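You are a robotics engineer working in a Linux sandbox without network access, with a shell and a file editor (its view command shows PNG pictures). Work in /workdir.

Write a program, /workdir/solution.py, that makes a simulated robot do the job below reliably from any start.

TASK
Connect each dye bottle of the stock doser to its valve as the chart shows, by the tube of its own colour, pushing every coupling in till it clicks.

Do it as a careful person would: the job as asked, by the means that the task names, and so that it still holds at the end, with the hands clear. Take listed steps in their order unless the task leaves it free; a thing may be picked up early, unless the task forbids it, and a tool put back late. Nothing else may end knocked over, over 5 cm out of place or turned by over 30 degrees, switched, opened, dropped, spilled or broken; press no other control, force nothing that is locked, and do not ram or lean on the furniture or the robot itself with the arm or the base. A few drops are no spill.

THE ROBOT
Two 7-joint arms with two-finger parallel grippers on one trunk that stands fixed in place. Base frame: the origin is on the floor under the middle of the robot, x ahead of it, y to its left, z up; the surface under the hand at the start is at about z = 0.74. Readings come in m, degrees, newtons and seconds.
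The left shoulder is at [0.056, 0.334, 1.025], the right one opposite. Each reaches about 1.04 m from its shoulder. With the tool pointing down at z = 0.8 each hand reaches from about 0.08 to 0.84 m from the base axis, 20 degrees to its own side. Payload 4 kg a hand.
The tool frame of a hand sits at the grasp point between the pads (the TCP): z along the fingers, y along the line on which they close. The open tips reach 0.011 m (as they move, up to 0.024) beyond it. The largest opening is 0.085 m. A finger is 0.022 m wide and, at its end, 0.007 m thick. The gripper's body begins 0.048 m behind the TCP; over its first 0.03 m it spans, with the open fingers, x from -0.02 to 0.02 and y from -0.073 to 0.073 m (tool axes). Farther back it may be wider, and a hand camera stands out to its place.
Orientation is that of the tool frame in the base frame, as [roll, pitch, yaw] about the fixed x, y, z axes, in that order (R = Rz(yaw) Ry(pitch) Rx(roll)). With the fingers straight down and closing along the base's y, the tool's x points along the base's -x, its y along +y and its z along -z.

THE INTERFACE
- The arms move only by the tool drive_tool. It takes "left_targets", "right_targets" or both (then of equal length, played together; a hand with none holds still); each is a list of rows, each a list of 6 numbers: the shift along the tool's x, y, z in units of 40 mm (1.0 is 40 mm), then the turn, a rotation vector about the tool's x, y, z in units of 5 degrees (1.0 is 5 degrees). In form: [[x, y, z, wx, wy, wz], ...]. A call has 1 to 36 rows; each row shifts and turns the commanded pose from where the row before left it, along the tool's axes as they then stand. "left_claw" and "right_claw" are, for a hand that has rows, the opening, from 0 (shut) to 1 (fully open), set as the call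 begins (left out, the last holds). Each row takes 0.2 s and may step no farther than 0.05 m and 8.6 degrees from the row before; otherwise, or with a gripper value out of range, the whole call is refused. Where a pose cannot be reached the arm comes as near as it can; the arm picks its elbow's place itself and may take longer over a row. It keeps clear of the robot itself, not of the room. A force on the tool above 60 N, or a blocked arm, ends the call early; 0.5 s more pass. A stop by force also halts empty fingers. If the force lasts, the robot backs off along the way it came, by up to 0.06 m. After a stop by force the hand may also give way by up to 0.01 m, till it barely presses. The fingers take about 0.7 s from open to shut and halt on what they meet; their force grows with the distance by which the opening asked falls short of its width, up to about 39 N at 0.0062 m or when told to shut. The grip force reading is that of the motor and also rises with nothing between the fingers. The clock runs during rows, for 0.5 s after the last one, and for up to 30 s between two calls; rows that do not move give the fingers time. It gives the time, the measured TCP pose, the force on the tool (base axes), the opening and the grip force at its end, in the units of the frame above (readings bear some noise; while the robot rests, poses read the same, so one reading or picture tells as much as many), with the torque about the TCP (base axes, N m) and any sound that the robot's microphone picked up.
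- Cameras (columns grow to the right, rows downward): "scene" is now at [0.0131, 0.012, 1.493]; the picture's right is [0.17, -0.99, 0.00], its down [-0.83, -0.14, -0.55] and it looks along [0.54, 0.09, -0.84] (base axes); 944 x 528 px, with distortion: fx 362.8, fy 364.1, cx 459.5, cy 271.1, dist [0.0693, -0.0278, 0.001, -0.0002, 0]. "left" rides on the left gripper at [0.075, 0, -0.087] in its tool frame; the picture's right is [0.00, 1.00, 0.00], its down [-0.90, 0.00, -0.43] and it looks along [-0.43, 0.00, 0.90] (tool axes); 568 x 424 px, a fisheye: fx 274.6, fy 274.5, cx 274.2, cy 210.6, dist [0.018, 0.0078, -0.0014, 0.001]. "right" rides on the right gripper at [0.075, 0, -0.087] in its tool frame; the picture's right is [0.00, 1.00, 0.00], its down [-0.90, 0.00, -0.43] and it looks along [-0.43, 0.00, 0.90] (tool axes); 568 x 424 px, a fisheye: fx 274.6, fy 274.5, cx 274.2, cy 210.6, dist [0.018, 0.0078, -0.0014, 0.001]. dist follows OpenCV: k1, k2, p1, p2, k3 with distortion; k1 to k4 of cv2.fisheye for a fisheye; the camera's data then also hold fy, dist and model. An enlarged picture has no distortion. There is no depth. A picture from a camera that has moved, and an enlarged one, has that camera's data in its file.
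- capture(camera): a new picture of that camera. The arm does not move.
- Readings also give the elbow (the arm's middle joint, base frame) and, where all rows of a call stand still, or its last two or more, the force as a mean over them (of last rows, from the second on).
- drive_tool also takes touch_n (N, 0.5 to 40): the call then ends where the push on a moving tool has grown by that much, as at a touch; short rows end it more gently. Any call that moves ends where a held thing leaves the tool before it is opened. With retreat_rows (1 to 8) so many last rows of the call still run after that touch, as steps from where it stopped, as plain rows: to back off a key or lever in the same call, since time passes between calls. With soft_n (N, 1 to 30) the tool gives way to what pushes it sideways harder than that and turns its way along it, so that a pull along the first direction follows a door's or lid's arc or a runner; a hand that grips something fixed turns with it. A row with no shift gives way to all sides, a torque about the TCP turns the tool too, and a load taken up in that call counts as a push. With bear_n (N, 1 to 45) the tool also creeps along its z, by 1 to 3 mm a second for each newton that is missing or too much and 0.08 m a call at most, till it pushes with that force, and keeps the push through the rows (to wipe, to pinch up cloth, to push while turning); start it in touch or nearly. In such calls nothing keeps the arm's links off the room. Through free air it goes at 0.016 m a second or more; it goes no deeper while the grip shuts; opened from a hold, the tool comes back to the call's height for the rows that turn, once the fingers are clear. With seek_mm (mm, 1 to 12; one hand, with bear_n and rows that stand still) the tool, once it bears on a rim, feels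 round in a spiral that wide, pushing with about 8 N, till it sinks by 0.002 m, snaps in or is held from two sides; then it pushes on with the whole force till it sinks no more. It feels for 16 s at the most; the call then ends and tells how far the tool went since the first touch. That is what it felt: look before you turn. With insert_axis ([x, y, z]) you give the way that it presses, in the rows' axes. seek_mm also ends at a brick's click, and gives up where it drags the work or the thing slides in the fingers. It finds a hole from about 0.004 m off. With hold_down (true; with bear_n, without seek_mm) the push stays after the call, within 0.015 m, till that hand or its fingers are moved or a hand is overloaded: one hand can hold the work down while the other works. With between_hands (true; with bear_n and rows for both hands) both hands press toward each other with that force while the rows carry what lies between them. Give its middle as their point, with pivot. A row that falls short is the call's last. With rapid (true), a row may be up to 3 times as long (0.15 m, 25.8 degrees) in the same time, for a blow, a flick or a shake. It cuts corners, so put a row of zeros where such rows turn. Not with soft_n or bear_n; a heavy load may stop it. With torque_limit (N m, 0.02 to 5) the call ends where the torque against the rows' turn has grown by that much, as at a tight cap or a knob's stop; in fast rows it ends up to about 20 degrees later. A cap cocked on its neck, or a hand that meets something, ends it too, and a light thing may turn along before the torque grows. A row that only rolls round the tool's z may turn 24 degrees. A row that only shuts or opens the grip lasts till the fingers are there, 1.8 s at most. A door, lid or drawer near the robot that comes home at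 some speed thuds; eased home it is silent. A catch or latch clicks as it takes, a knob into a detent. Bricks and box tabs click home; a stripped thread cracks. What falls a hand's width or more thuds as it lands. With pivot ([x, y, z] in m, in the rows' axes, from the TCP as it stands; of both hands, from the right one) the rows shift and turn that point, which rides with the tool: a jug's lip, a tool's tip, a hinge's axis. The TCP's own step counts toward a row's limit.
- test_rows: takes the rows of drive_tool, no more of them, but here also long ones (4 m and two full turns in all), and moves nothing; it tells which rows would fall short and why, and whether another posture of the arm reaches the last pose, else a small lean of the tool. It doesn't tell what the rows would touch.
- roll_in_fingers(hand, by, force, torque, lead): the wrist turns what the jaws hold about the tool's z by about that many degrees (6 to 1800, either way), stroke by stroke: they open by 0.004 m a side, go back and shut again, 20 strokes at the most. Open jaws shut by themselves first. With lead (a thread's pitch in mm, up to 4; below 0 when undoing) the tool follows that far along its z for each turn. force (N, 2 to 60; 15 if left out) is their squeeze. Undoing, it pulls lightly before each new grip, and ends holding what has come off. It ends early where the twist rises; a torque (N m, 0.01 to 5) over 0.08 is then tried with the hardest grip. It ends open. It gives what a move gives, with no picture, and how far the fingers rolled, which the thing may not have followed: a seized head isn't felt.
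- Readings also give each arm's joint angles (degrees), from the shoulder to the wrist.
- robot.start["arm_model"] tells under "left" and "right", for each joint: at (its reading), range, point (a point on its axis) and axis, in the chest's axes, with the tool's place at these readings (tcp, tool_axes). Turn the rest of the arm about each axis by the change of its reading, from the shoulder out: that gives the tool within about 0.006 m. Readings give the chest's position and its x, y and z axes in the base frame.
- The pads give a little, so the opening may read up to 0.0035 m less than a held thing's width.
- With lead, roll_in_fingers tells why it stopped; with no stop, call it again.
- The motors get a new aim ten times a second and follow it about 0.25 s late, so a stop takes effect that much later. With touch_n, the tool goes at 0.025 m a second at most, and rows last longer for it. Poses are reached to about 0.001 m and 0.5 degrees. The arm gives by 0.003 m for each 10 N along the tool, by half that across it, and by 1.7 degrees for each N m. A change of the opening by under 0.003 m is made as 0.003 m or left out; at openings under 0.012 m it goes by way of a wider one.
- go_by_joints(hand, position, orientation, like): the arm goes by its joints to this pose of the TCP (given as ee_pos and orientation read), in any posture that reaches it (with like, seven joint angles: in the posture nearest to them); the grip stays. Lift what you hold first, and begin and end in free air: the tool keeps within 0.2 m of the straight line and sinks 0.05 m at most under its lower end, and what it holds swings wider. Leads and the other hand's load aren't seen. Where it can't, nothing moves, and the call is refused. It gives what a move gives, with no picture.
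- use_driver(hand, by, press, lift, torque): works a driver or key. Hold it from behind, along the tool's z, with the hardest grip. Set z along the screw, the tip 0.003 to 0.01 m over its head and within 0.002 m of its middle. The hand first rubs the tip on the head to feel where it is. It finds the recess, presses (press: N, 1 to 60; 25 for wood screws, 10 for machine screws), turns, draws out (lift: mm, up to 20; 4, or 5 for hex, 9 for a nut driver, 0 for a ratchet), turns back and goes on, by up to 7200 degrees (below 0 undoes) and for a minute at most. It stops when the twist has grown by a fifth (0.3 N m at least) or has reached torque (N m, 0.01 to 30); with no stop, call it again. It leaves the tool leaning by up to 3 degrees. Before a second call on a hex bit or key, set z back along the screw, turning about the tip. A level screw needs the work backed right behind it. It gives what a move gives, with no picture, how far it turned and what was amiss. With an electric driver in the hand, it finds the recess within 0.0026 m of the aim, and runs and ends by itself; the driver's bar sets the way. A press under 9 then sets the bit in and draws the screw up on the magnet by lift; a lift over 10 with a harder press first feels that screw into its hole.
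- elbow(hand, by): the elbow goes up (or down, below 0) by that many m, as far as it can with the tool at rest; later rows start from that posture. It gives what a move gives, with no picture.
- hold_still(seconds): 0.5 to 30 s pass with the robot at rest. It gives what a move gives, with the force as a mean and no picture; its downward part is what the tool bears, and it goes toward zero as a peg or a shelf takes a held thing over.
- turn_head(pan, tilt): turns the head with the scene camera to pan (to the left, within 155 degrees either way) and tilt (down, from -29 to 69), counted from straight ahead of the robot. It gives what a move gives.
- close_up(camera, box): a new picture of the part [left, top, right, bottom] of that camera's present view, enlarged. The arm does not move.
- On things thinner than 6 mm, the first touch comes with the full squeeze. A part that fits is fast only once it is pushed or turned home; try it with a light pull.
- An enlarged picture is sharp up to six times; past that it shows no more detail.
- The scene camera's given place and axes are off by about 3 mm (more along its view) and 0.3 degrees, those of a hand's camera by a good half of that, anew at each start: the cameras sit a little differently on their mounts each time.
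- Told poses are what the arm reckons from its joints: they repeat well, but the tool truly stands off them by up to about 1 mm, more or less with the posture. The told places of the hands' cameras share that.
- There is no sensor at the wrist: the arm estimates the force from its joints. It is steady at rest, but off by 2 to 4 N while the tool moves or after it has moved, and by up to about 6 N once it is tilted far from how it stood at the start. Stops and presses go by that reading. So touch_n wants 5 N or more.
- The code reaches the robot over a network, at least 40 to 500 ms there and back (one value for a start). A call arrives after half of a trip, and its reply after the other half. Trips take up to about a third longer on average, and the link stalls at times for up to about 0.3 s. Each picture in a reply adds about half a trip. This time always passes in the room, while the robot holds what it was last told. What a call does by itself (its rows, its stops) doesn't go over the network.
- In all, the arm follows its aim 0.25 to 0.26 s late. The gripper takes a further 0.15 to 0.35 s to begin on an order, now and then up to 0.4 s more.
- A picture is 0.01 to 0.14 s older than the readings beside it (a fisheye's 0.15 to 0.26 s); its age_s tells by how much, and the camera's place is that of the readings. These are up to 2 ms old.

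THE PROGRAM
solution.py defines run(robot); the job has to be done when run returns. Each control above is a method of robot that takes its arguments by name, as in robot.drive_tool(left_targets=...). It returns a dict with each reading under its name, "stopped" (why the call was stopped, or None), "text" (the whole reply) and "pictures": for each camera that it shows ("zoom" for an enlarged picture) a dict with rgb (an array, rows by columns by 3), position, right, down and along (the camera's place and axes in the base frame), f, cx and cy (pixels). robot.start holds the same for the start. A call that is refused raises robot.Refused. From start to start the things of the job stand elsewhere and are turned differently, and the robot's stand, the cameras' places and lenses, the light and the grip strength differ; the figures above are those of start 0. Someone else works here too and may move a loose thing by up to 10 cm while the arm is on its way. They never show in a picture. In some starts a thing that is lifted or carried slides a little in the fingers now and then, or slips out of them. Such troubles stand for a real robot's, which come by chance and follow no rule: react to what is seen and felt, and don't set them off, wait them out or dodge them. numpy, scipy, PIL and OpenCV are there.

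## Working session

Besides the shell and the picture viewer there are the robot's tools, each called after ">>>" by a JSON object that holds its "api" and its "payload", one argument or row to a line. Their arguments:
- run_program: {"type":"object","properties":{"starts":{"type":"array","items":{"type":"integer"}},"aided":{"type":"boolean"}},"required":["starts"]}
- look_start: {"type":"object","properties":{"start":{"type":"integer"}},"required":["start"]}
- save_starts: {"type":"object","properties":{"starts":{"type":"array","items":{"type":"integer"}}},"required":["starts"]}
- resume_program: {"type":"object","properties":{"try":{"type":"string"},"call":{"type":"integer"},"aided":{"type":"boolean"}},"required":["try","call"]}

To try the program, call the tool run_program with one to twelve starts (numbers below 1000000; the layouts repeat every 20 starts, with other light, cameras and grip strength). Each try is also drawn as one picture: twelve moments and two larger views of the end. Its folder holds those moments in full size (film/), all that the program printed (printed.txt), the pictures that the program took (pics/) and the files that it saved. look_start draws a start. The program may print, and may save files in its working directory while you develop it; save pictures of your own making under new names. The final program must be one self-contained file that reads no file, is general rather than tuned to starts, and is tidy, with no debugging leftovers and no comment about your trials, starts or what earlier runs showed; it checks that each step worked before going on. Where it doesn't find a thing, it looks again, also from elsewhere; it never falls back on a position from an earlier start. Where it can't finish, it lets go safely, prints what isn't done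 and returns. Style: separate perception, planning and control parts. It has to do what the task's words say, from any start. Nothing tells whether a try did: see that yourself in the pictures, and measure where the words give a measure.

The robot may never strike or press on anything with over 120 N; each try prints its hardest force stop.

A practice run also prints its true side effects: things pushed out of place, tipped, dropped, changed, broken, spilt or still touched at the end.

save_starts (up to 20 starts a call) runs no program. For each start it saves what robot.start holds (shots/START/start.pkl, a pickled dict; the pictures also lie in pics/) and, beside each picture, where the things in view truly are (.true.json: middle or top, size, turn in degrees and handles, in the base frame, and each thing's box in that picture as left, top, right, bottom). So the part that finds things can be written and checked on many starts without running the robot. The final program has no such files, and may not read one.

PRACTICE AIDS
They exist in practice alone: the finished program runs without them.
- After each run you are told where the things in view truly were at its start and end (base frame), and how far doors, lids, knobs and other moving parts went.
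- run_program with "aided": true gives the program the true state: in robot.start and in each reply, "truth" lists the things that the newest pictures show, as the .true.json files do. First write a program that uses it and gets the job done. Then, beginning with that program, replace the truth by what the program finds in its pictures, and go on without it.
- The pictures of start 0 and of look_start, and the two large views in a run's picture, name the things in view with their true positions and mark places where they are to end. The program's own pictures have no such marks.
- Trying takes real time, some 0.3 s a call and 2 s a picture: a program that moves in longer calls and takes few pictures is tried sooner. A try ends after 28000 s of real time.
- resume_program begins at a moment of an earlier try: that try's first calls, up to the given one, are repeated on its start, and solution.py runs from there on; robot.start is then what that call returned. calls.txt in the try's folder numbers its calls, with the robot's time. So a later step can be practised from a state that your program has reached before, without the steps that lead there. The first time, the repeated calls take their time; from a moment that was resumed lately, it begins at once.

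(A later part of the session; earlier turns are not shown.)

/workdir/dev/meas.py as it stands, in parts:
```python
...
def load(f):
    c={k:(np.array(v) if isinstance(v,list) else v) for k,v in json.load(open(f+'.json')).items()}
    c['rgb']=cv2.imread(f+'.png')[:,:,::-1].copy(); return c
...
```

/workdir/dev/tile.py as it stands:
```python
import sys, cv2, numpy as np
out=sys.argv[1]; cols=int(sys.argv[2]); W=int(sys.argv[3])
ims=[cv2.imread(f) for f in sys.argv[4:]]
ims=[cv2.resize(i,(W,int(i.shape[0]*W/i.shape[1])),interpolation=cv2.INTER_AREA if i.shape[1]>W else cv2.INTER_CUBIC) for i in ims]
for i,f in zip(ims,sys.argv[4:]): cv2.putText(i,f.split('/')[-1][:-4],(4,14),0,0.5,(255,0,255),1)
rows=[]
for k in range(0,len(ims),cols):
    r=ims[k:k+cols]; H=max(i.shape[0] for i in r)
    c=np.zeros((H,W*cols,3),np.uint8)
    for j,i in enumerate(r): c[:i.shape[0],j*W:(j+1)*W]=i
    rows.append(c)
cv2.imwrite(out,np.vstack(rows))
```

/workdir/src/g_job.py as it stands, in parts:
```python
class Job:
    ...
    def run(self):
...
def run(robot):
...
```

```bash
cd /workdir && cat src/b_see.py src/c_see.py src/d_see.py
```

```text
# ----------------------------------------------------------------------------------------------
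# Perception
# ----------------------------------------------------------------------------------------------

def sample(image, pixels):
    """Bilinear values of an image at an array of (column, row) pixels."""
    flat = np.asarray(pixels, np.float32).reshape(-1, 2)
    count, width = len(flat), 1024
    padded = np.zeros((-(-count // width) * width, 2), np.float32)
    padded[:count] = flat
    values = cv2.remap(image, padded.reshape(-1, width, 2), None, cv2.INTER_LINEAR,
                       borderMode=cv2.BORDER_REPLICATE)
    return values.reshape((-1,) + image.shape[2:])[:count].reshape(
        np.shape(pixels)[:-1] + image.shape[2:])


class Picture:
    """A picture with its camera's model; `shift` corrects the camera's told place."""

    def __init__(self, data, shift=0.0):
        self.rgb = np.asarray(data["rgb"], np.float32)
        self.size = np.array(self.rgb.shape[1::-1])
        self.position = np.array(data["position"], float) + shift
        self.axes = np.stack([data["right"], data["down"], data["along"]], 1).astype(float)
        self.focal = np.array([data["f"], data.get("fy", data["f"])], float)
        self.centre = np.array([data["cx"], data["cy"]], float)
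        self.model = data.get("model")
        self.dist = data.get("dist")

    def project(self, points):
        local = (np.asarray(points) - self.position) @ self.axes
        if self.model == "fisheye":
            radius = np.maximum(np.linalg.norm(local[..., :2], axis=-1, keepdims=True), 1e-9)
            angle = np.arctan2(radius, local[..., 2:])
            bent = angle * (1 + sum(k * angle ** (2 * i + 2) for i, k in enumerate(self.dist)))
            return local[..., :2] / radius * bent * self.focal + self.centre
        flat = local[..., :2] / np.maximum(local[..., 2:], 1e-6)
        if self.dist is not None:
            k1, k2, p1, p2, k3 = self.dist
            x, y = flat[..., 0], flat[..., 1]
            true_r2 = x * x + y * y
            r2 = np.minimum(true_r2, 2.5)
            gain = 1 + k1 * r2 + k2 * r2 ** 2 + k3 * r2 ** 3
            flat = np.stack([x * gain + 2 * p1 * x * y + p2 * (true_r2 + 2 * x * x),
                             y * gain + 2 * p2 * x * y + p1 * (true_r2 + 2 * y * y)], -1)
        return flat * self.focal + self.centre

    def contains(self, pixels, margin=1):
        return np.all((pixels >= margin) & (pixels <= self.size - 1 - margin), -1)

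    def colours(self, points):
        return sample(self.rgb, self.project(points))

    def box(self, points):
        """The part of this picture that shows the points, as close_up takes it."""
        pixels = self.project(points).reshape(-1, 2)
        low = np.clip(pixels.min(0), 0, self.size - 40)
        high = np.clip(pixels.max(0), low + 40, self.size)
        return [int(value) for value in (*low, *high)]


def dye_maps(ratio):
    """How far each pixel has each dye's colour (0 to 1), from its colour over the local white."""
    red, green, blue = np.moveaxis(ratio, -1, 0)
    top = np.maximum(ratio.max(-1), 0.25)
    chroma = (ratio.max(-1) - ratio.min(-1)) / top
    return {"red": ramp((red - np.maximum(green, blue)) / top, 0.22, 0.50),
            "yellow": ramp((np.minimum(red, green) - blue) / top, 0.15, 0.40),
            "blue": ramp((blue - np.maximum(red, green)) / top, 0.15, 0.40),
            "black": ramp(ratio.max(-1), 0.66, 0.42) * ramp(chroma, 0.45, 0.30)}


def dye_of(colour, white):
    """The dye that a patch shows against a white nearby, or None."""
    shares = dye_maps(np.reshape(colour / np.maximum(white, 1), (1, 3)))
    name = max(shares, key=lambda key: shares[key][0])
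    return name if shares[name][0] > 0.15 else None


def local_white(rgb, reach):
    """The background's colour, with everything darker and narrower than `reach` pixels gone."""
    shrink = max(1, reach // 14)
    small = cv2.resize(rgb, None, fx=1 / shrink, fy=1 / shrink, interpolation=cv2.INTER_AREA) + 1
    kernel = cv2.getStructuringElement(cv2.MORPH_ELLIPSE, (reach // shrink | 1,) * 2)
    lowest = small.min(-1, keepdims=True)
    level = cv2.blur(cv2.morphologyEx(lowest, cv2.MORPH_CLOSE, kernel), (3, 3))[..., None]
    plain = np.minimum(lowest / level, 1) ** 12 + 1e-9
    hue = cv2.GaussianBlur(np.concatenate([small / lowest * plain, plain], -1), (0, 0),
                           reach / shrink / 5)
    return np.maximum(cv2.resize(level * hue[..., :3] / hue[..., 3:], rgb.shape[1::-1]), 20)


@dataclass(frozen=True)
class Doser:
    """The middle of the foot of the doser's face, and the heading that leads into its sockets."""
    x: float
    y: float
    heading: float

    @property
    def axes(self):
        return np.stack([unit(self.heading + 90), -unit(self.heading), UP])

    def world(self, local):
        return np.asarray(local) @ self.axes + (self.x, self.y, TABLE_Z)

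    def local(self, world):
        return (np.asarray(world) - (self.x, self.y, TABLE_Z)) @ self.axes.T

    def socket(self, slot, out=0.0):
        return self.world((slot, out, SOCKET_HEIGHT))

    def corners(self, box):
        return self.world(grid(*zip(*box)))


def plug_box(slot):
    """The room that a plugged coupling takes, in the doser's frame."""
    return ((slot - BODY_RADIUS, 0.0, SOCKET_HEIGHT - BODY_RADIUS),
            (slot + BODY_RADIUS, BODY_FRONT - FERRULE_END, SOCKET_HEIGHT + BODY_RADIUS))


def face_ring(slot, radius, count=8):
    turn = np.linspace(0, 2 * np.pi, count, endpoint=False)
    return np.stack([slot + radius * np.cos(turn), 0 * turn,
                     SOCKET_HEIGHT + radius * np.sin(turn)], 1)


def guess_dosers(picture):
    """Likely doser poses, best first, from its row of rings and its blue valve block."""
    ratio = picture.rgb / local_white(picture.rgb, int(picture.focal[0] * 0.05))
    ink = np.clip(1 - ratio.min(-1), 0, 0.7)
    red, _, blue = np.moveaxis(picture.rgb, -1, 0)
    block = np.clip((blue - red) / (blue + 20) / 0.5, 0, 1)
    rings = np.concatenate([face_ring(slot, 0.0115) for slot in BOTTLE_SLOTS])
    bare = grid(np.array(BOTTLE_SLOTS) - 0.026, [0.0], SOCKET_HEIGHT + np.array([-0.01, 0, 0.01]))
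    bare = np.concatenate([bare, grid(BOTTLE_SLOTS, [-0.012], [0.066])])
    top = grid(np.array(VALVE_SLOTS[:3]) - 0.024, [-0.015, -0.035, -0.06], [0.09])
    plate = grid(np.array(VALVE_SLOTS[:3]) - 0.024, [0.0], [0.02, 0.045, 0.07])

    def score(poses):
        origin = np.c_[poses[:, :2], np.full(len(poses), TABLE_Z)][:, None]
        left, out = unit(poses[:, 2] + 90)[:, None], -unit(poses[:, 2])[:, None]

        def values(image, local):
            points = origin + local[:, :1] * left + local[:, 1:2] * out + local[:, 2:] * UP
            return sample(image, picture.project(points))

        each = values(ink, rings).reshape(len(poses), len(BOTTLE_SLOTS), -1).mean(2)
        return (0.5 * (each.mean(1) + each.min(1)) - values(ink, bare).mean(1)
                + 0.3 * (values(block, top).mean(1) - values(block, plate).mean(1)))

    across = span(-0.7, 0.7, 0.004)
    places = grid(span(0.25, 1.0, 0.004), across, [TABLE_Z + SOCKET_HEIGHT])
    redness = sample(ratio[..., 0] - ratio[..., 1], picture.project(places))
    redness = cv2.GaussianBlur(redness.reshape(-1, len(across)), (0, 0), 2.5)
    peaks = np.flatnonzero((redness == ndimage.maximum_filter(redness, 7)) & (redness > 0.04))
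    found = []
    for peak in peaks[np.argsort(-redness.ravel()[peaks])][:25]:
        trials = grid(BOTTLE_SLOTS, span(-60, 60, 1.5))
        poses = np.c_[places[peak, :2] - trials[:, :1] * unit(trials[:, 1] + 90)[:, :2],
                      trials[:, 1]]
        pose, value = climb(score, poses[np.argmax(score(poses))], (0.003, 0.003, 1.0), 3)
        found.append((value, Doser(*pose)))
    return [doser for value, doser in sorted(found, key=lambda item: -item[0]) if value > 0.25]


def find_hole(picture, doser, slot, reach):
    """The pixel of a socket's open hole within `reach` of where it should be, or None."""
    step, half = 0.0004, 0.0064
    if not picture.contains(picture.project(doser.socket(slot)), 6):
        return None
    offsets = span(-reach - half, reach + half, step)
    local = grid(slot + offsets, [0.0], SOCKET_HEIGHT + offsets)
    patch = picture.colours(doser.world(local)).mean(-1).reshape(len(offsets), -1)
    ring = span(-half, half, step)
    radius = np.hypot(*np.meshgrid(ring, ring))
    model = np.clip((radius - 0.003) / 0.0018, 0, 1).astype(np.float32)
    match = cv2.matchTemplate(patch, model, cv2.TM_CCOEFF_NORMED,
                              mask=(radius <= half).astype(np.float32))
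    match = np.nan_to_num(match, nan=0.0, posinf=0.0, neginf=0.0)
    row, column = np.unravel_index(np.argmax(match), match.shape)
    window = patch[row:row + len(ring), column:column + len(ring)]
    rim = np.median(window[(radius > 0.005) & (radius <= half)])
    if match[row, column] < 0.78 or window[radius < 0.002].mean() > 0.75 * rim:
        return None
    middle = len(ring) // 2
    return picture.project(doser.world((slot + offsets[row + middle], 0.0,
                                        SOCKET_HEIGHT + offsets[column + middle])))


def fit_doser(pictures, guess, slots, reach):
    """The doser's pose from the open holes that the pictures show, and how many agree with it."""
    seen = [(picture, slot, find_hole(picture, guess, slot, reach))
            for picture in pictures for slot in slots]
    seen = [item for item in seen if item[2] is not None]
    if not seen:
        return guess, 0

    def misses(pose):
        doser = Doser(*pose)
        return np.array([(picture.project(doser.socket(slot)) - pixel) / picture.focal
                         * np.linalg.norm(doser.socket(slot) - picture.position)
                         for picture, slot, pixel in seen])

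    def residuals(pose):
        return np.r_[misses(pose).ravel() / 0.0007, (pose[2] - guess.heading) / 3.0]

    pose = least_squares(residuals, (guess.x, guess.y, guess.heading), loss="soft_l1",
                         x_scale=(0.001, 0.001, 0.3)).x
    return Doser(*pose), int((np.linalg.norm(misses(pose), axis=1) < 0.002).sum())


def plugged_dye(picture, doser, slot):
    """The dye of a coupling that stands out from a socket, or None."""
    if find_hole(picture, doser, slot, 0.004) is not None:
        return None
    table = grid(slot + span(-0.03, 0.03, 0.004), span(0.02, 0.08, 0.01), [0.0])
    white = np.percentile(picture.colours(doser.world(table)), 60, 0)
    votes = Counter(dye_of(np.median(picture.colours(doser.world(
        grid(slot + span(-0.005, 0.005, 0.001), [out], [SOCKET_HEIGHT]))), 0), white)
        for out in span(0.006, 0.024, 0.002))
    dye, count = votes.most_common(1)[0]
    return dye if count >= 9 else None


def read_letter(mask):
    """A, B, C or D from the holes in an upright letter's mask, or None."""
    labels, count = ndimage.label(mask, np.ones((3, 3)))
    if not count:
        return None
    sizes = np.bincount(labels.ravel())[1:]
    letter = labels == 1 + np.argmax(sizes)
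    letter = letter[ndimage.find_objects(letter.astype(int))[0]]
    holes, _ = ndimage.label(ndimage.binary_fill_holes(letter) & ~letter)
    holes = [box for index, box in enumerate(ndimage.find_objects(holes), 1)
             if (holes == index).sum() > 0.004 * letter.size]
    height, width = letter.shape
    if len(holes) == 2:
        return "B"
    if len(holes) == 1:
        foot = letter[int(0.88 * height):, int(0.42 * width):int(0.58 * width)]
        return "D" if foot.mean() > 0.5 else "A"
    mouth = letter[int(0.45 * height):int(0.55 * height), width // 2:]
    return "C" if not holes and mouth.size and mouth.mean() < 0.3 else None


def read_sockets(picture, doser):
    """The slots of the bottles by their ring's colour and of the valves by their letter."""
    slots = {}
    for slot in BOTTLE_SLOTS:
        ring = picture.colours(doser.world(face_ring(slot, 0.0115, 16)))
        face = picture.colours(doser.world(face_ring(slot, 0.019, 16)))
        slots[dye_of(np.median(ring, 0), np.median(face, 0))] = slot
    across, down = span(0.016, -0.016, -0.0004), span(0.083, 0.046, -0.0004)
    for slot in VALVE_SLOTS:
        local = grid(down, [0.0], slot + across)[:, ::-1]
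        patch = picture.colours(doser.world(local)).mean(-1).reshape(len(down), -1)
        slots[read_letter(patch < np.percentile(patch, [3, 70]).mean())] = slot
    slots.pop(None, None)
    return slots


def read_chart(picture, doser):
    """The valve's letter for each dye, from the blue tiles and the coloured links above them."""
    across, down = span(0.36, -0.36, -0.0008), span(0.36, 0.02, -0.0008)
    points = doser.world(grid(down, [-0.24], across)[:, ::-1])
    sheet = picture.colours(points).reshape(len(down), -1, 3)
    white = local_white(sheet, 90)
    ratio = sheet / white
    labels, _ = ndimage.label(ndimage.binary_opening(ratio[..., 2] - ratio[..., 0] > 0.18,
                                                     np.ones((3, 3))))
    plan = {}
    for index, (rows, columns) in enumerate(ndimage.find_objects(labels), 1):
        tile = split_tile(labels[rows, columns] == index)
        if tile is None:
            continue
        corners = tile + (columns.start, rows.start)
        square = np.float32([(0, 0), (80, 0), (80, 80), (0, 80)]) + (0, 110)
        flat = cv2.warpPerspective(sheet, cv2.getPerspectiveTransform(np.float32(corners),
                                                                      np.float32(square)), (80, 190))
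        face = flat[116:184, 6:74, 0]
        letter = read_letter(face > np.percentile(face, [20, 95]).mean())
        paper = np.median(flat[40:100, np.r_[2:14, 66:78]].reshape(-1, 3), 0)
        link = flat[50:100, 28:52]
        link = link[np.arange(len(link)), link.min(-1).argmin(1)]
        dye = dye_of(np.median(link, 0), paper)
        if letter and dye:
            plan.setdefault(dye, set()).add(letter)
    return {dye: letters.pop() for dye, letters in plan.items() if len(letters) == 1}


def split_tile(mask):
    """The corners (clockwise from top left) of the lettered tile at the foot of a blob, or None."""
    if min(mask.shape) < 30:
        return None
    filled = ndimage.binary_fill_holes(mask)
    solid = cv2.morphologyEx(np.pad(filled, 14).astype(np.uint8), cv2.MORPH_OPEN,
                             np.ones((27, 27), np.uint8))[14:-14, 14:-14]
    labels, count = ndimage.label(solid)
    if not count:
        return None
    lowest = labels == 1 + np.argmax([box[0].stop for box in ndimage.find_objects(labels)])
    if not 0.1 < (lowest & ~mask).sum() / lowest.sum() < 0.6:
        return None
    points = np.argwhere(lowest)[:, ::-1].astype(float)
    corners = np.array([points[np.argmax(points @ way)]
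                        for way in ((-1, -1), (1, -1), (1, 1), (-1, 1))])
    sides = np.linalg.norm(corners - np.roll(corners, 1, 0), axis=1)
    return corners if sides.max() < min(1.7 * sides.min(), 130) else None


@dataclass(frozen=True, eq=False)
class Coupling:
    """A coupling: the middle of its body and the heading of its pin."""
    colour: str
    centre: np.ndarray
    heading: float
    score: float = 1.0

    def at(self, along, aside=0.0):
        return (self.centre + np.multiply.outer(along, unit(self.heading))
                + np.multiply.outer(aside, unit(self.heading + 90)))

    def local(self, points):
        """How far points lie along its axis and beside it."""
        offset = np.asarray(points)[..., :2] - self.centre[:2]
        return offset @ unit(self.heading)[:2], offset @ unit(self.heading + 90)[:2]

    def top(self, points):
        """The height of its upper side over the table at these points, zero beside it."""
        along, aside = self.local(points)
        radius = np.select([along < FERRULE_END, along < BODY_REAR, along < BODY_FRONT,
                            along < PIN_TIP], [0, FERRULE_RADIUS, BODY_RADIUS, PIN_RADIUS])
        depth = radius ** 2 - aside ** 2
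        return np.where(depth > 0, BODY_RADIUS + np.sqrt(np.abs(depth)), 0.0)


class TableView:
    """A picture redrawn as seen from straight above, in the plane of the lying couplings' axes.

    `blockers` are sets of points whose hulls hide the table from the camera.
    """
    LEVEL = TABLE_Z + BODY_RADIUS

    def __init__(self, picture, middle, half, step, blockers):
        self.camera = picture.position
        self.step, self.origin = step, np.asarray(middle[:2]) - half
        xs, ys = (np.arange(0, 2 * extent, step) for extent in np.broadcast_to(half, 2))
        self.points = (grid(xs, ys, [self.LEVEL]) + (*self.origin, 0)).reshape(len(xs), len(ys), 3)
        pixels = picture.project(self.points)
        self.rgb = sample(picture.rgb, pixels)
        white = local_white(self.rgb, int(0.044 / step))
        self.ratio = self.rgb / white
        self.valid = picture.contains(pixels) & ~self._hidden(blockers)
        lit = white.max(-1) > 0.3 * np.median(white.max(-1)[self.valid])
        self.dyes = {colour: share * (self.valid & lit)
                     for colour, share in dye_maps(self.ratio).items()}

    def _hidden(self, blockers):
        hidden = np.zeros(self.rgb.shape[:2], np.uint8)
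        for points in blockers:
            lowered = np.minimum(points, (np.inf, np.inf, self.camera[2] - 0.02))
            outline = self.cells(self.along_rays(lowered, self.LEVEL))
            cv2.fillConvexPoly(hidden, cv2.convexHull(np.int32(outline)), 1)
        return cv2.dilate(hidden, np.ones((int(0.008 / self.step) | 1,) * 2, np.uint8)) > 0

    def along_rays(self, points, height):
        """Where the camera's rays through these points pass a given height."""
        rays = points - self.camera
        return self.camera + rays * (height - self.camera[2]) / rays[..., 2:]

    def cells(self, points):
        return ((np.asarray(points)[..., :2] - self.origin) / self.step)[..., ::-1]

    def read(self, image, points):
        return sample(np.asarray(image, np.float32), self.cells(points))

    def coupling_score(self, colour):
        """A function that tells how well poses (x, y, heading) fit a coupling of this colour."""
        dye = self.dyes[colour]
        tint = np.clip(sum(self.dyes.values()), 0, 1)
        grey = cv2.GaussianBlur(self.ratio.mean(-1), (0, 0), 0.0005 / self.step)
        slopes = [cv2.Sobel(grey, cv2.CV_32F, *way) / (8000 * self.step)
                  for way in ((0, 1), (1, 0))]
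        body = grid(span(-0.011, 0.014, 0.005), span(-0.0075, 0.0075, 0.00375))
        flanks = grid(span(-0.009, 0.009, 0.006), [-0.011, -0.0097, 0.0097, 0.011])
        ends = np.r_[grid([0.0195, 0.021], [-0.006, 0.0, 0.006]),
                     grid([-0.0165, -0.018], [-0.007, 0.007]), [(-0.0185, 0.0)] * 2]
        pin = grid(span(0.023, 0.043, 0.004), [0.0])
        pin_sides = grid(span(0.023, 0.041, 0.003), [-0.003, -0.001, 0.001, 0.003])
        tube = grid(span(-0.037, -0.025, 0.004), [-0.001, 0.001])

        def score(poses):
            ahead, left = unit(poses[:, 2])[:, None, :2], unit(poses[:, 2] + 90)[:, None, :2]

            def values(image, model):
                return self.read(image, poses[:, None, :2] + model[:, :1] * ahead
                                 + model[:, 1:] * left)

            sideways = sum(values(slope, pin_sides) * left[..., axis]
                           for axis, slope in enumerate(slopes))
            streaks = np.abs(np.median(sideways.reshape(len(poses), -1, 4), 1)).mean(1)
            return (values(dye, body).mean(1) - 0.45 * values(dye, flanks).mean(1)
                    - 0.45 * values(dye, ends).mean(1) + 0.3 * values(dye, tube).mean(1)
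                    - 0.2 * values(tint, pin).mean(1) + 0.25 * np.minimum(streaks / 0.08, 1))

        return score

    def couplings(self, colour, count):
        """Up to `count` couplings of a colour that lie in view, best first."""
        filled = cv2.GaussianBlur(self.dyes[colour], (0, 0), 0.004 / self.step)
        stride = max(1, round(0.002 / self.step))
        filled, points = filled[::stride, ::stride].ravel(), self.points[::stride, ::stride]
        order = np.argsort(-filled)[:min(1500, (filled > 0.6).sum())]
        if not len(order) or not count:
            return []
        score = self.coupling_score(colour)
        turns = np.arange(-180.0, 180.0, 10.0)
        poses = np.c_[np.repeat(points.reshape(-1, 3)[order, :2], len(turns), 0),
                      np.tile(turns, len(order))]
        values = score(poses)
        found = []
        while len(found) < count and values.max() > 0.6:
            first = np.argmax(values)
            pose, value = climb(score, poses[first], (0.001, 0.001, 3.0), 3)
            coupling = Coupling(colour, np.r_[pose[:2], self.LEVEL], wrap(pose[2]), value)
            along, aside = coupling.local(poses)
            values[first] = values[(np.abs(along) < 0.024) & (np.abs(aside) < 0.013)] = 0
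            if value > 0.8:
                found.append(coupling)
        return found

    def trace(self, coupling):
        """Points 5 mm apart along the tube that leaves a coupling, as far as it can be followed."""
        dye = cv2.GaussianBlur(self.dyes[coupling.colour], (0, 0), 0.0012 / self.step)
        others = np.float32(sum(share for colour, share in self.dyes.items()
                                if colour != coupling.colour) > 0.5)
        bends, strides = grid(span(-36, 36, 3), span(-24, 24, 12)).T, span(0.004, 0.02, 0.004)
        point = self.along_rays(coupling.at(FERRULE_END - 0.005), self.LEVEL)
        heading, path, unseen = coupling.heading + 180, [point], 0
        while len(path) * 0.005 < TUBE_LENGTH - 0.01 and unseen < 6:
            ways = heading + bends[0][:, None] + bends[1][:, None] * (strides - 0.004) / 0.016
            probes = point + np.cumsum(0.004 * unit(ways), 1)
            fit = (self.read(dye, probes) + 0.3 * self.read(others, probes)).mean(1)
            heading += bends[0][np.argmax(fit - 0.003 * np.abs(bends[0])
                                          - 0.002 * np.abs(bends[1]))]
            point = point + 0.005 * unit(heading)
            unseen = 0 if self.read(dye, point) > 0.3 else unseen + 1
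            path.append(point)
        return np.array(path[:len(path) - unseen])

    def tubes(self, couplings):
        """The mask of the tubes, without these couplings' bodies and the shadows beside things."""
        tinted = sum(self.dyes[colour] for colour in COLOURS if colour != "black") > 0.5
        smooth = cv2.GaussianBlur(self.ratio, (0, 0), 0.0007 / self.step)
        dark = (self.dyes["black"] > 0.9) & (smooth[..., 2] > 1.01 * smooth[..., 0])
        dark &= ~ndimage.binary_dilation(tinted, iterations=round(0.002 / self.step))
        mask = ndimage.binary_opening(tinted | dark, np.ones((round(0.002 / self.step),) * 2))
        for coupling in couplings:
            along, aside = coupling.local(self.points)
            mask &= ~((np.abs(along - 0.001) < 0.021) & (np.abs(aside) < 0.011))
        return mask


@dataclass(frozen=True)
class Scene:
    """What lies on the table: loose couplings, plugged ones by slot, and the tubes from each."""
    view: TableView
    loose: list
    plugged: dict
    traces: dict

    def ends(self, colour):
        return [end for end in (*self.loose, *self.plugged.values()) if end.colour == colour]

    def partner(self, coupling):
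        return next((end for end in self.ends(coupling.colour) if end is not coupling), None)


def read_scene(picture, doser, blockers):
    """The scene that a picture of the table before the doser shows."""
    dyes = {slot: plugged_dye(picture, doser, slot) for slot in SLOTS}
    plugged = {slot: Coupling(dye, doser.socket(slot, BODY_FRONT), doser.heading)
               for slot, dye in dyes.items() if dye}
    view = TableView(picture, doser.world((0, 0.2, 0)), np.array([0.3, 0.42]), 0.001,
                     blockers + doser_blockers(doser, plugged))
    loose = [coupling for colour in COLOURS
             for coupling in view.couplings(colour, max(0, 2 - list(dyes.values()).count(colour)))]
    return Scene(view, loose, plugged,
                 {end: view.trace(end) for end in (*loose, *plugged.values())})


def doser_blockers(doser, plugged):
    return [doser.corners(box) for box in (*DOSER_BOXES, *map(plug_box, plugged))]


def camera_offset(picture, pose, opening):
    """How far a hand camera stands from its told place (tool axes), from the fingers' outline."""
    step = 0.0002
    across, along = span(-0.04, 0.04, step), FINGER_TIP + span(-0.016, 0.008, step)
    patch = picture.colours(pose.world(grid([PAD_HALF_WIDTH], across, along)))
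    patch = patch.max(-1).reshape(len(across), -1)
    dark = ramp(patch / np.percentile(patch, 75), 0.85, 0.6)
    middle, reach = len(across) // 2, int(0.032 / step)
    shifts = np.arange(-30, 31)
    windows = [dark[middle + shift - reach:middle + shift + reach + 1] for shift in shifts]
    aside = shifts[np.argmin([np.abs(window - window[::-1]).mean() for window in windows])] * step
    pads = np.abs(np.abs(across - aside) - opening / 2 - 0.003) < 0.002
    tip = along[0] + step * (np.median(dark[pads].sum(1)) - 0.5)
    return np.array([0.0, -aside, FINGER_TIP - tip])


def fit_hold(picture, pose, hold, colour):
    """How the coupling sits in the hand now, or None if it is not there."""
    return hold
```

```bash
cd /workdir && cat dev/debug_tail.py dev/sheet.py dev/ld.py; cut -c1-230 runs/012_start0/notes.txt
```

```text
# ---------------- development only ----------------
import pickle as _pk, traceback as _tb, time as _time
_LOG = []
class _Proxy:
    def __init__(s, robot):
        s._r = robot; s.start = robot.start; s.Refused = robot.Refused; s.n = 0; s.truth = []; s._d = None
    def __getattr__(s, name):
        def call(**kw):
            try:
                r = getattr(s._r, name)(**kw)
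            except s.Refused as e:
                _LOG.append((name, kw, e.args)); print('REFUSED', name, e); raise
            s.n += 1
            q = {k: v for k, v in r.items() if k != 'pictures'}
            q['pictures'] = {c: {k: v for k, v in p.items() if k != 'rgb'} for c, p in (r.get('pictures') or {}).items()}
            _LOG.append((name, kw, q))
            if r.get('truth'):
                s.truth = r['truth']
                for t in s.truth:
                    if t['name'] == 'stock doser' and (t['centre'], t['yaw']) != getattr(s, '_d', None):
                        s._d = t['centre'], t['yaw']; _note(f'  #{s.n} doser truth {s._d}')
            if name == 'drive_tool':
                ex = [l for l in r['text'].split('\n') if not l.startswith(('left', 'right', 'chest', 'head', 'time'))]
                if ex or r['stopped']: _note(f'  #{s.n} t={r["time_s"]} {r["stopped"]} {ex}')
            return r
        return call
_NOTES = []
def _note(t): _NOTES.append(t)
def _fmt(x):
    if isinstance(x, Coupling): return f'{x.colour}({x.centre[0]:.3f},{x.centre[1]:.3f},{x.heading:.0f},s{x.score:.2f})'
    if isinstance(x, Grasp): return f'G({x.style.along},a{x.aside*1e3:.1f},o{x.opening*1e3:.0f},c{x.cost:.2f})'
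    if isinstance(x, Hold): return f'H({x.offset[0]*1e3:.1f},{x.offset[2]*1e3:.1f},{x.lean:.1f})'
    if isinstance(x, Pose): return f'P({x.position[0]:.4f},{x.position[1]:.4f},{x.position[2]:.4f},{x.heading:.1f},{x.lean:.1f})'
    if isinstance(x, (list, tuple)): return '[' + ' '.join(map(_fmt, x)) + ']'
    if isinstance(x, Picture): return 'pic'
    if isinstance(x, Doser): return f'D({x.x:.4f},{x.y:.4f},{x.heading:.2f})'
    if isinstance(x, np.ndarray): return str(np.round(x, 4))
    if isinstance(x, float): return f'{x:.4g}'
    return str(x)
def _trace(cls, name, after=None):
    f = getattr(cls, name)
    def g(self, *a, **k):
        n0 = _P.n
        try:
            r = f(self, *a, **k)
        except Trouble as e:
            _note(f'#{n0}-{_P.n} {name}{_fmt(a)} TROUBLE {e} ' + (after(self, a, None) if after else '')); raise
        _note(f'#{n0}-{_P.n} {name}{_fmt(a)} -> {_fmt(r)} ' + (after(self, a, r) if after else ''))
        return r
    setattr(cls, name, g)
def _err(c):
    T = [t['centre'] for t in _P.truth if t['name'] == c.colour + ' coupling']
    if not T: return ''
    t = min(T, key=lambda t: level_distance(t, c.at(0.0115))); al, sd = c.local(t)
    return f'err(along {1e3*(0.0115-al):.1f} aside {-1e3*sd:.1f} z {t[2]})'
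def _hand(self, a, r):
    h = a[0]; R = self.arms.reading
    return f'{_fmt(self.arms.pose(h))} w{R[h+"_width"]} g{R[h+"_grip_force"]} F{R[h+"_contact_force"]} t{R["time_s"]}'
for _n, _a in dict(
        find_doser=lambda s, a, r: _fmt(s.doser),
        measure_doser=lambda s, a, r: _fmt(s.doser) + _fmt(list(s.eyes.offsets.values())) + str([(t["centre"], t["yaw"]) for t in _P.truth if t["name"] == "stock doser"]),
        survey=lambda s, a, r: f'plugged {sorted(s.scene.plugged)} ' + ' '.join(_fmt(c) + f'L{len(s.scene.traces[c])}' for c in s.scene.loose) if s.scene else '',
        look_down=lambda s, a, r: _err(r[0]) if r else '', choose_hand=None, pick=_hand, carry=_hand, lay_down=_hand, plug_in=_hand, push_home=_hand).items():
    if hasattr(Job, _n): _trace(Job, _n, _a)
for _n in getattr(Job, '__dict__', {}).copy():
    if _n in ('enter', 'aim', 'check_hold', 'pull_tube', 'drag', 'let_go', 'recover', 'reseat'): _trace(Job, _n, _hand)
_run = run
def run(robot):
    global _P
    _P = _Proxy(robot); t = _time.process_time()
    try:
        _run(_P)
    except Exception:
        _tb.print_exc(); print('CRASH')
    finally:
        _note(f'cpu {_time.process_time()-t:.0f}')
        if type(robot).__name__ != 'Replay':
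            _pk.dump(({k: v for k, v in robot.start.items() if k != 'pictures'}, _LOG), open('log.pkl', 'wb'))
            open('notes.txt', 'w').write('\n'.join(_NOTES) + '\n')
# usage: sheet.py RUN KIND [COLS WIDTH] ; KIND: survey | hover | hand | all
import sys, glob, json, subprocess
run,kind=sys.argv[1:3]; cols,w=(sys.argv[3:5]+['3','620'])[:2] if len(sys.argv)>3 else ('3','620')
fs=[]
for f in sorted(glob.glob(f'/workdir/runs/{run}/pics/*.png')):
    c=json.load(open(f[:-4]+'.json')); z=c['position'][2]
    k='survey' if z>1.3 and 'zoom' in f else 'full' if z>1.3 else 'hand' if 'zoom' in f else 'hover'
    if '000_' not in f and kind in (k,'all'): fs.append(f)
if len(sys.argv)>5: fs=eval('fs['+sys.argv[5]+']')
subprocess.run(['python','/workdir/dev/tile.py','/workdir/view/t.png',cols,w]+fs)
import glob, pickle, time, numpy as np, cv2, json, os
def lib(upto='z'):
    src=''.join(open(f).read() for f in sorted(glob.glob('/workdir/src/*.py')))
    open('/workdir/dev/lib_all.py','w').write(src)
    import importlib, lib_all; return importlib.reload(lib_all)
def survey(s): return pickle.load(open(f'/workdir/runs/010_start{s}/survey.pkl','rb'))
def truth(s): return json.load(open(f'/workdir/shots/{s}/pics/000_scene.true.json'))['things']
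def loadpic(f):
    c={k:(np.array(v) if isinstance(v,list) else v) for k,v in json.load(open(f[:-4]+'.json')).items()}
    c['rgb']=cv2.imread(f)[:,:,::-1].copy(); return c
  #1 doser truth ([0.666, -0.004, 0.812], -96.0)
#2-5 find_doser[] -> None D(0.6098,0.0085,-6.56)
#5-14 measure_doser[] -> None D(0.6019,0.0046,-6.37)[[-0.0079 -0.0039  0.    ] [ 0.     -0.001   0.0003] [0.     0.0006 0.0035]][]
#14-15 survey[] -> None plugged [] red(0.296,0.194,94,s1.49)L104 red(0.330,0.197,94,s1.47)L104 yellow(0.360,-0.096,-97,s1.39)L104 yellow(0.409,-0.106,-93,s1.35)L104 blue(0.436,0.214,86,s1.43)L102 blue(0.378,0.211,94,s1.43)L102 bla
#15-16 choose_hand[black(0.481,-0.066,-90,s1.17) 0.054] -> [right -90 True] 
#17-18 look_down[right black(0.481,-0.066,-90,s1.17)] -> [black(0.486,-0.067,-90,s1.39) [G(0.0,a2.5,o25,c1.99) G(0.001,a2.5,o25,c0.51) G(0.033,a0.0,o19,c0.00)]] err(along 0.7 aside 0.6 z 0.748)
#18-22 pick[right black(0.486,-0.067,-90,s1.39) -90 G(0.0,a2.5,o25,c1.99)] -> H(0.1,18.3,12.0) P(0.4887,-0.0635,0.7664,-90.2,12.0) w0.0168 g39.0 F[-0.3, 3.7, 0.6] t37.8
#22-24 carry[right P(0.4953,0.0708,0.7909,-6.4,12.0)] -> None P(0.4956,0.0708,0.7906,-6.2,11.9) w0.0168 g38.8 F[0.0, 3.0, -0.5] t44.1
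#25-25 check_hold[right pic H(0.1,18.3,12.0) black] -> H(0.1,18.3,12.0) P(0.4956,0.0708,0.7906,-6.2,11.9) w0.0168 g38.8 F[0.0, 3.0, -0.5] t44.1
#26-27 aim[right 0.054 D(0.5952,0.0045,-6.37)] -> [[-0.0008  0.0067  0.    ] [-0.0008  0.0037  0.    ] 1] P(0.5409,0.0649,0.7908,-6.6,12.4) w0.0168 g38.4 F[-0.3, 1.8, -1.0] t45.8
    push [ 0.2 15.4  0.3] lean 11.8 F [1.7 0.2 0. ] M [-0.38, -0.14, 0.03] w 0.0168
    push [-0.6 12.6  0.1] lean 11.8 F [2.5 1.1 0.4] M [-0.53, -0.16, 0.01] w 0.0168
    push [-0.6 10.   0. ] lean 11.8 F [2.9 1.3 0.3] M [-0.61, -0.2, -0.05] w 0.0168
    push [-0.6  7.3 -0.1] lean 11.7 F [2.  2.5 1.1] M [-0.64, -0.03, -0.09] w 0.0168
    push [-0.3  6.   0.1] lean 11.5 F [1.  6.4 1.9] M [-0.66, -0.04, -0.15] w 0.0168
    push [-0.5  1.9  0.3] lean 11.5 F [1.  4.1 0.9] M [-0.55, -0.17, -0.12] w 0.0168
    push [-0.4  0.2  0.1] lean 11.5 F [0.4 6.2 1.8] M [-0.53, -0.17, -0.18] w 0.0168
    push [-0.5 -0.9  0.1] lean 11.3 F [-0.7  9.7  2.8] M [-0.6, -0.14, -0.24] w 0.0168
    push [-0.2 -1.9  0.5] lean 11.2 F [-1.8 12.8  3.7] M [-0.64, -0.12, -0.28] w 0.0168
    push [-0.5 -2.5  0.5] lean 11.0 F [-2.9 15.8  4.5] M [-0.65, -0.1, -0.32] w 0.0168
    push [-0.  -3.1  0.7] lean 10.8 F [-4.5 19.9  4.6] M [-0.71, -0.12, -0.36] w 0.0168
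  #40 t=59.3 None ['heard: snap']
    push [ -0.2 -12.3   0.2] lean 11.2 F [-1.7 10.1  2.2] M [-0.58, -0.18, -0.13] w 0.0168
#28-41 push_home[right P(0.5811,0.0605,0.7909,-6.4,12.0)] -> True P(0.5932,0.0588,0.7910,-6.3,11.4) w0.0168 g38.6 F[-5.9, 1.3, 0.3] t60.2
#22-42 plug_in[right black(0.481,-0.066,-90,s1.17) 0.054 H(0.1,18.3,12.0)] -> None P(0.5932,0.0588,0.7911,-6.3,11.4) w0.0285 g0.0 F[-1.1, 2.5, -0.3] t62.1
#44-45 survey[] -> None plugged [0.054] red(0.330,0.197,94,s1.47)L104 red(0.296,0.194,94,s1.49)L104 yellow(0.360,-0.096,-97,s1.39)L104 yellow(0.409,-0.107,-94,s1.34)L48 blue(0.430,0.215,88,s1.41)L104 blue(0.378,0.211,94,s1.43)L104
#45-46 choose_hand[black(0.453,0.002,-90,s1.17) -0.1135] -> [right -90 True] 
#48-49 look_down[right black(0.453,0.002,-90,s1.17)] -> [black(0.459,-0.000,-89,s1.35) [G(0.0,a-0.5,o31,c0.09) G(0.001,a0.0,o30,c0.00) G(0.033,a2.5,o14,c0.50)]] err(along -0.3 aside 0.3 z 0.749)
#49-53 pick[right black(0.459,-0.000,-89,s1.35) -89.25 G(0.0,a-0.5,o31,c0.09)] -> H(-0.2,18.8,12.3) P(0.4583,0.0040,0.7668,-89.5,12.3) w0.0168 g38.9 F[-0.1, 2.3, 0.5] t81.4
#53-55 carry[right P(0.4763,-0.0956,0.7913,-6.4,12.3)] -> None P(0.4759,-0.0953,0.7912,-6.3,12.4) w0.0168 g38.1 F[0.9, 1.5, 0.0] t87.8
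#56-56 check_hold[right pic H(-0.2,18.8,12.3) black] -> H(-0.2,18.8,12.3) P(0.4759,-0.0953,0.7912,-6.3,12.4) w0.0168 g38.1 F[0.9, 1.5, 0.0] t87.8
#57-58 aim[right -0.1135 D(0.5942,0.0047,-6.37)] -> [[-0.0008  0.0077  0.    ] [-0.0004  0.0047  0.    ] 1] P(0.5220,-0.1014,0.7911,-6.3,12.3) w0.0168 g38.7 F[0.7, 0.9, -0.4] t89.3
    push [ 0.5 16.5  0.6] lean 12.4 F [2.4 0.5 0.9] M [-0.54, 0.1, 0.01] w 0.0168
    push [ 0.2 13.2 -0.1] lean 12.3 F [2.5 1.5 0.1] M [-0.53, 0.04, -0.01] w 0.0168
    push [ 0.2 11.1 -0. ] lean 12.2 F [ 2.7  1.5 -2.4] M [-0.48, 0.11, -0.01] w 0.0168
    push [ 0.3  7.7 -0. ] lean 12.2 F [ 1.8  2.5 -0.9] M [-0.45, 0.05, -0.06] w 0.0168
    push [ 0.1  6.  -0.1] lean 12.1 F [ 1.   4.8 -0.9] M [-0.39, 0.09, -0.05] w 0.0168
    push [0.3 4.9 0.2] lean 12.0 F [0.1 7.8 0.2] M [-0.42, 0.08, -0.07] w 0.0168
    push [0.1 0.5 0.1] lean 12.1 F [ 0.3  4.9 -0.5] M [-0.28, 0.03, 0.06] w 0.0168
    push [ 0.2 -1.2  0.1] lean 12.0 F [-0.1  8.5  0.7] M [-0.31, -0.09, 0.01] w 0.0168
    push [ 0.  -1.7  0.1] lean 11.9 F [-0.7 11.5  1.1] M [-0.32, -0.06, -0.01] w 0.0168
    push [-0.1 -2.7  0.2] lean 11.7 F [-2.  16.4  3.6] M [-0.33, -0.07, -0.05] w 0.0168
    push [ 0.2 -3.2  0.2] lean 11.5 F [-2.9 20.2  4.2] M [-0.36, -0.03, -0.11] w 0.0168
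    push [ -0.  -11.1   0.1] lean 11.8 F [-0.7 10.7  0.7] M [-0.38, 0.11, -0.04] w 0.0168
  #72 t=103.7 None ['heard: snap']
    push [  0.2 -13.2  -0.1] lean 11.8 F [ 0.6 10.   0. ] M [-0.27, 0.03, 0.03] w 0.0168
#59-73 push_home[right P(0.5610,-0.1058,0.7913,-6.4,12.3)] -> True P(0.5741,-0.1071,0.7911,-6.3,12.0) w0.0168 g38.7 F[-6.5, 0.6, -1.1] t104.5
#53-74 plug_in[right black(0.453,0.002,-90,s1.17) -0.1135 H(-0.2,18.8,12.3)] -> None P(0.5741,-0.1072,0.7912,-6.3,12.0) w0.0285 g0.0 F[0.1, 0.6, -1.3] t106.6
cpu 5
```

```bash
cd /workdir && for s in 3 5 8; do echo == $s; grep -v '^    push' runs/012_start$s/notes.txt | cut -c1-200 | grep -E 'doser truth|measure_doser|aim|push_home|snap|look_down' | cut -c1-190; done; cat runs/012_start0/printed.txt | head -40; ls runs/012_start0
```

```text
== 3
  #1 doser truth ([0.753, -0.055, 0.812], -95.0)
#5-13 measure_doser[] -> None D(0.6881,-0.0496,-5.17)[[-0.004  -0.0018  0.    ] [0.     0.0022 0.0033] [0.     0.0014 0.0021]][]
#17-18 look_down[right black(0.582,-0.060,-86,s1.16)] -> [black(0.584,-0.059,-90,s1.45) [G(0.0,a2.5,o25,c7.96) G(0.001,a2.5,o25,c5.20) G(0.033,a0.0,o19,c0.00)]] err(along -1.6 aside -0.8 z 0
#31-32 look_down[right black(0.604,-0.018,-80,s1.18)] -> [black(0.607,-0.017,-84,s1.41) [G(0.0,a0.0,o30,c0.00) G(0.001,a0.0,o30,c0.00) G(0.033,a0.0,o19,c0.00)]] err(along -1.8 aside 1.1 z 0.
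#39-40 aim[right 0.054 D(0.6807,-0.0497,-5.17)] -> [[-0.0007  0.0074  0.    ] [-0.0003  0.0045  0.    ] 1] P(0.6267,0.0092,0.7901,-5.2,11.6) w0.0168 g28.2 F[0.4, -0.1, -1.7] t69.4
  #53 t=82.1 None ['heard: snap']
#41-54 push_home[right P(0.6665,0.0059,0.7903,-5.2,11.7)] -> True P(0.6787,0.0053,0.7901,-5.0,11.5) w0.0168 g27.7 F[-4.1, 0.5, -0.2] t82.9
== 5
  #1 doser truth ([0.564, 0.069, 0.812], -92.0)
#5-11 measure_doser[] -> None D(0.5007,0.0725,-1.60)[[-0.0017 -0.0027  0.    ] [ 0.     -0.0018  0.002 ] [ 0.      0.0004 -0.0012]][]
#17-18 look_down[right blue(0.388,0.259,89,s1.47)] -> [blue(0.390,0.255,90,s1.50) [G(0.0,a-2.3,o26,c0.23) G(0.001,a-2.3,o26,c0.11) G(0.033,a0.0,o19,c0.00)]] err(along -4.2 aside 0.4 z 0.748)
#27-28 aim[right -0.2095 D(0.5007,0.0729,-1.60)] -> [[ 0.0004 -0.      0.    ] [-0.      0.0007  0.    ] 1] P(0.4351,-0.1354,0.7904,-1.5,12.0) w0.0168 g33.6 F[-1.5, 0.3, -0.5] t61.2
  #37 t=73.1 None ['heard: snap']
#29-38 push_home[right P(0.4746,-0.1360,0.7902,-1.6,11.7)] -> True P(0.4743,-0.1363,0.7903,-1.6,11.4) w0.0168 g33.1 F[-5.0, -2.7, 0.8] t74.2
#45-46 look_down[right blue(0.347,0.232,86,s1.49)] -> [blue(0.348,0.228,86,s1.47) [G(0.0,a0.0,o30,c0.00) G(0.001,a0.0,o30,c0.00) G(0.033,a0.0,o19,c0.00)]] err(along -4.0 aside -0.0 z 0.749)
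#54-55 aim[right 0.106 D(0.5026,0.0720,-1.60)] -> [[-0.0004 -0.0019  0.    ] [-0.0008 -0.0026  0.    ] 1] P(0.4453,0.1796,0.7907,-1.9,11.8) w0.0168 g32.8 F[0.7, -1.2, 1.0] t106.7
  #65 t=119.6 None ['heard: snap']
#56-66 push_home[right P(0.4852,0.1786,0.7909,-1.6,12.0)] -> True P(0.4866,0.1785,0.7909,-1.7,11.9) w0.0168 g32.6 F[-7.0, -3.4, 2.7] t120.7
== 8
  #1 doser truth ([0.658, -0.056, 0.812], -75.0)
#5-11 measure_doser[] -> None D(0.5988,-0.0720,14.45)[[ 0.0046 -0.0008  0.    ] [ 0.     -0.003  -0.0021] [0. 0. 0.]][]
#15-16 look_down[right black(0.445,-0.091,-101,s1.39)] -> [black(0.445,-0.092,-100,s1.34) [G(0.0,a-2.3,o26,c0.40) G(0.001,a-2.3,o26,c0.27) G(0.033,a0.0,o19,c0.00)]] err(along 0.5 aside 0.0 z
#24-25 aim[right -0.1135 D(0.5964,-0.0735,14.45)] -> [[-0.0008  0.0028  0.    ] [-0.0008  0.0021  0.    ] 1] P(0.5669,-0.1982,0.7919,14.4,12.1) w0.0166 g37.2 F[-0.7, 0.8, 0.7] t49.0
  #36 t=62.5 None ['heard: snap']
#26-37 push_home[right P(0.6053,-0.1884,0.7918,14.5,12.0)] -> True P(0.6103,-0.1864,0.7914,14.6,11.7) w0.0166 g37.2 F[-6.2, 0.8, -2.4] t63.5
#45-46 look_down[right blue(0.441,0.208,89,s1.40)] -> [blue(0.441,0.207,91,s1.51) [G(0.0,a-2.3,o26,c0.42) G(0.001,a-2.3,o26,c0.25) G(0.033,a0.0,o19,c0.00)]] err(along -2.9 aside -0.7 z 0.748
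#55-56 aim[right -0.2095 D(0.5971,-0.0729,14.45)] -> [[-0.0004  0.0019  0.    ] [-0.0012  0.0012  0.    ] 1] P(0.5911,-0.2905,0.7901,14.4,12.2) w0.0166 g36.7 F[-1.0, -1.0, 2.3] t107.0
  #66 t=119.4 None ['heard: snap']
#57-67 push_home[right P(0.6300,-0.2807,0.7904,14.5,11.9)] -> True P(0.6335,-0.2796,0.7901,14.8,11.6) w0.0166 g36.4 F[-4.4, 1.9, 0.5] t120.4
Not done: the red tube at its bottle, the red tube at its valve, the yellow tube at its bottle, the yellow tube at its valve, the blue tube at its bottle, the blue tube at its valve.
calls.txt
film
film.png
log.pkl
notes.txt
pics
printed.txt
solution.py
```

```bash
cd /workdir && python - <<'E'
import pickle
for s in (0,3,5,6,7,8):
    st,log=pickle.load(open(f'runs/012_start{s}/log.pkl','rb'))
    last={}
    print('==',s)
    for i,(n,kw,r) in enumerate(log):
        if isinstance(r,dict) and r.get('truth'):
            for t in r['truth']:
                if t['name']=='stock doser':
                    k=(tuple(t['centre']),t['yaw'])
                    if last.get('d')!=k: print(i,n,k); last['d']=k
    if s==0:
        print([ (i,n,[t['name'] for t in r.get('truth',[])]) for i,(n,kw,r) in enumerate(log) if isinstance(r,dict) and r.get('truth')][-6:])
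        print(st['truth'])
E
```

```text
== 0
0 drive_tool ((0.666, -0.004, 0.812), -96.0)
[(70, 'drive_tool', ['red dosing tube', 'red coupling', 'red coupling', 'yellow dosing tube', 'yellow coupling', 'yellow coupling', 'blue dosing tube', 'blue coupling', 'blue coupling', 'black dosing tube', 'black coupling', 'black coupling', 'stock doser', 'tube chart']), (71, 'drive_tool', ['red dosing tube', 'red coupling', 'red coupling', 'yellow dosing tube', 'yellow coupling', 'yellow coupling', 'blue dosing tube', 'blue coupling', 'blue coupling', 'black dosing tube', 'black coupling', 'black coupling', 'stock doser', 'tube chart']), (72, 'drive_tool', ['red dosing tube', 'red coupling', 'red coupling', 'yellow dosing tube', 'yellow coupling', 'yellow coupling', 'blue dosing tube', 'blue coupling', 'blue coupling', 'black dosing tube', 'black coupling', 'black coupling', 'stock doser', 'tube chart']), (73, 'drive_tool', ['red dosing tube', 'red coupling', 'red coupling', 'yellow dosing tube', 'yellow coupling', 'yellow coupling', 'blue dosing tube', 'blue coupling', 'blue coupling', 'black dosing tube', 'black coupling', 'black coupling', 'stock doser', 'tube chart']), (74, 'drive_tool', ['red dosing tube', 'red coupling', 'red coupling', 'yellow dosing tube', 'yellow coupling', 'yellow coupling', 'blue dosing tube', 'blue coupling', 'blue coupling', 'black dosing tube', 'black coupling', 'black coupling']), (75, 'drive_tool', ['red dosing tube', 'red coupling', 'red coupling', 'yellow dosing tube', 'yellow coupling', 'yellow coupling', 'blue dosing tube', 'blue coupling', 'blue coupling', 'black dosing tube', 'black coupling', 'black coupling'])]
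[{'name': 'red dosing tube', 'centre': [0.332, 0.046, 0.743], 'corners': [[0.331, -0.071, 0.742], [0.353, -0.069, 0.742], [0.338, 0.174, 0.748], [0.304, 0.171, 0.748]], 'top_z': 0.748}, {'name': 'red coupling', 'centre': [0.301, 0.202, 0.748], 'size': [0.017, 0.017, 0.066], 'yaw': 80.0, 'tilt': 90, 'foot_top_z': [0.74, 0.757]}, {'name': 'red coupling', 'centre': [0.335, 0.205, 0.748], 'size': [0.017, 0.017, 0.066], 'yaw': 77.0, 'tilt': 90, 'foot_top_z': [0.74, 0.757]}, {'name': 'yellow dosing tube', 'centre': [0.409, 0.043, 0.744], 'corners': [[0.415, -0.088, 0.749], [0.441, 0.154, 0.742], [0.416, 0.156, 0.742], [0.368, -0.078, 0.748]], 'top_z': 0.749}, {'name': 'yellow coupling', 'centre': [0.414, -0.119, 0.748], 'size': [0.017, 0.017, 0.066], 'yaw': 45.0, 'tilt': 89, 'foot_top_z': [0.739, 0.758]}, {'name': 'yellow coupling', 'centre': [0.365, -0.109, 0.748], 'size': [0.017, 0.017, 0.066], 'yaw': -22.0, 'tilt': 90, 'foot_top_z': [0.74, 0.757]}, {'name': 'blue dosing tube', 'centre': [0.418, 0.063, 0.746], 'corners': [[0.416, -0.054, 0.742], [0.442, -0.049, 0.743], [0.439, 0.191, 0.749], [0.384, 0.188, 0.749]], 'top_z': 0.749}, {'name': 'blue coupling', 'centre': [0.382, 0.219, 0.748], 'size': [0.017, 0.017, 0.066], 'yaw': -25.0, 'tilt': 89, 'foot_top_z': [0.739, 0.758]}, {'name': 'blue coupling', 'centre': [0.44, 0.222, 0.748], 'size': [0.017, 0.017, 0.066], 'yaw': -29.0, 'tilt': 89, 'foot_top_z': [0.739, 0.758]}, {'name': 'black dosing tube', 'centre': [0.483, 0.082, 0.743], 'corners': [[0.485, -0.047, 0.748], [0.511, 0.195, 0.742], [0.485, 0.195, 0.742], [0.455, -0.041, 0.748]], 'top_z': 0.748}, {'name': 'black coupling', 'centre': [0.485, -0.078, 0.748], 'size': [0.017, 0.017, 0.066], 'yaw': -17.0, 'tilt': 90, 'foot_top_z': [0.74, 0.757]}, {'name': 'black coupling',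 'centre': [0.451, -0.072, 0.748], 'size': [0.017, 0.017, 0.066], 'yaw': -136.0, 'tilt': 90, 'foot_top_z': [0.74, 0.757]}, {'name': 'stock doser', 'centre': [0.666, -0.004, 0.812], 'size': [0.48, 0.12, 0.144], 'yaw': -96.0, 'tilt': 0, 'foot_top_z': [0.74, 0.884]}]
== 3
0 drive_tool ((0.753, -0.055, 0.812), -95.0)
== 5
0 drive_tool ((0.564, 0.069, 0.812), -92.0)
== 6
0 drive_tool ((0.654, -0.104, 0.812), -90.0)
== 7
0 drive_tool ((0.578, -0.123, 0.812), -96.0)
62 drive_tool ((0.579, -0.123, 0.812), -96.0)
== 8
0 drive_tool ((0.658, -0.056, 0.812), -75.0)
```

```bash
cd /workdir && python - <<'E'
import subprocess,glob,json
fs=[]
for s in (0,3,5,8):
    ps=[f for f in sorted(glob.glob(f'runs/012_start{s}/pics/*zoom*.png')) if json.load(open(f[:-4]+'.json'))['position'][2]>1.3]
    fs+=ps[1:3]
print(fs)
subprocess.run(['python','dev/tile.py','view/t.png','2','800']+fs)
E
```

```text
['runs/012_start0/pics/018_zoom.png', 'runs/012_start0/pics/055_zoom.png', 'runs/012_start3/pics/017_zoom.png', 'runs/012_start3/pics/036_zoom.png', 'runs/012_start5/pics/015_zoom.png', 'runs/012_start5/pics/053_zoom.png', 'runs/012_start8/pics/015_zoom.png', 'runs/012_start8/pics/050_zoom.png']
```

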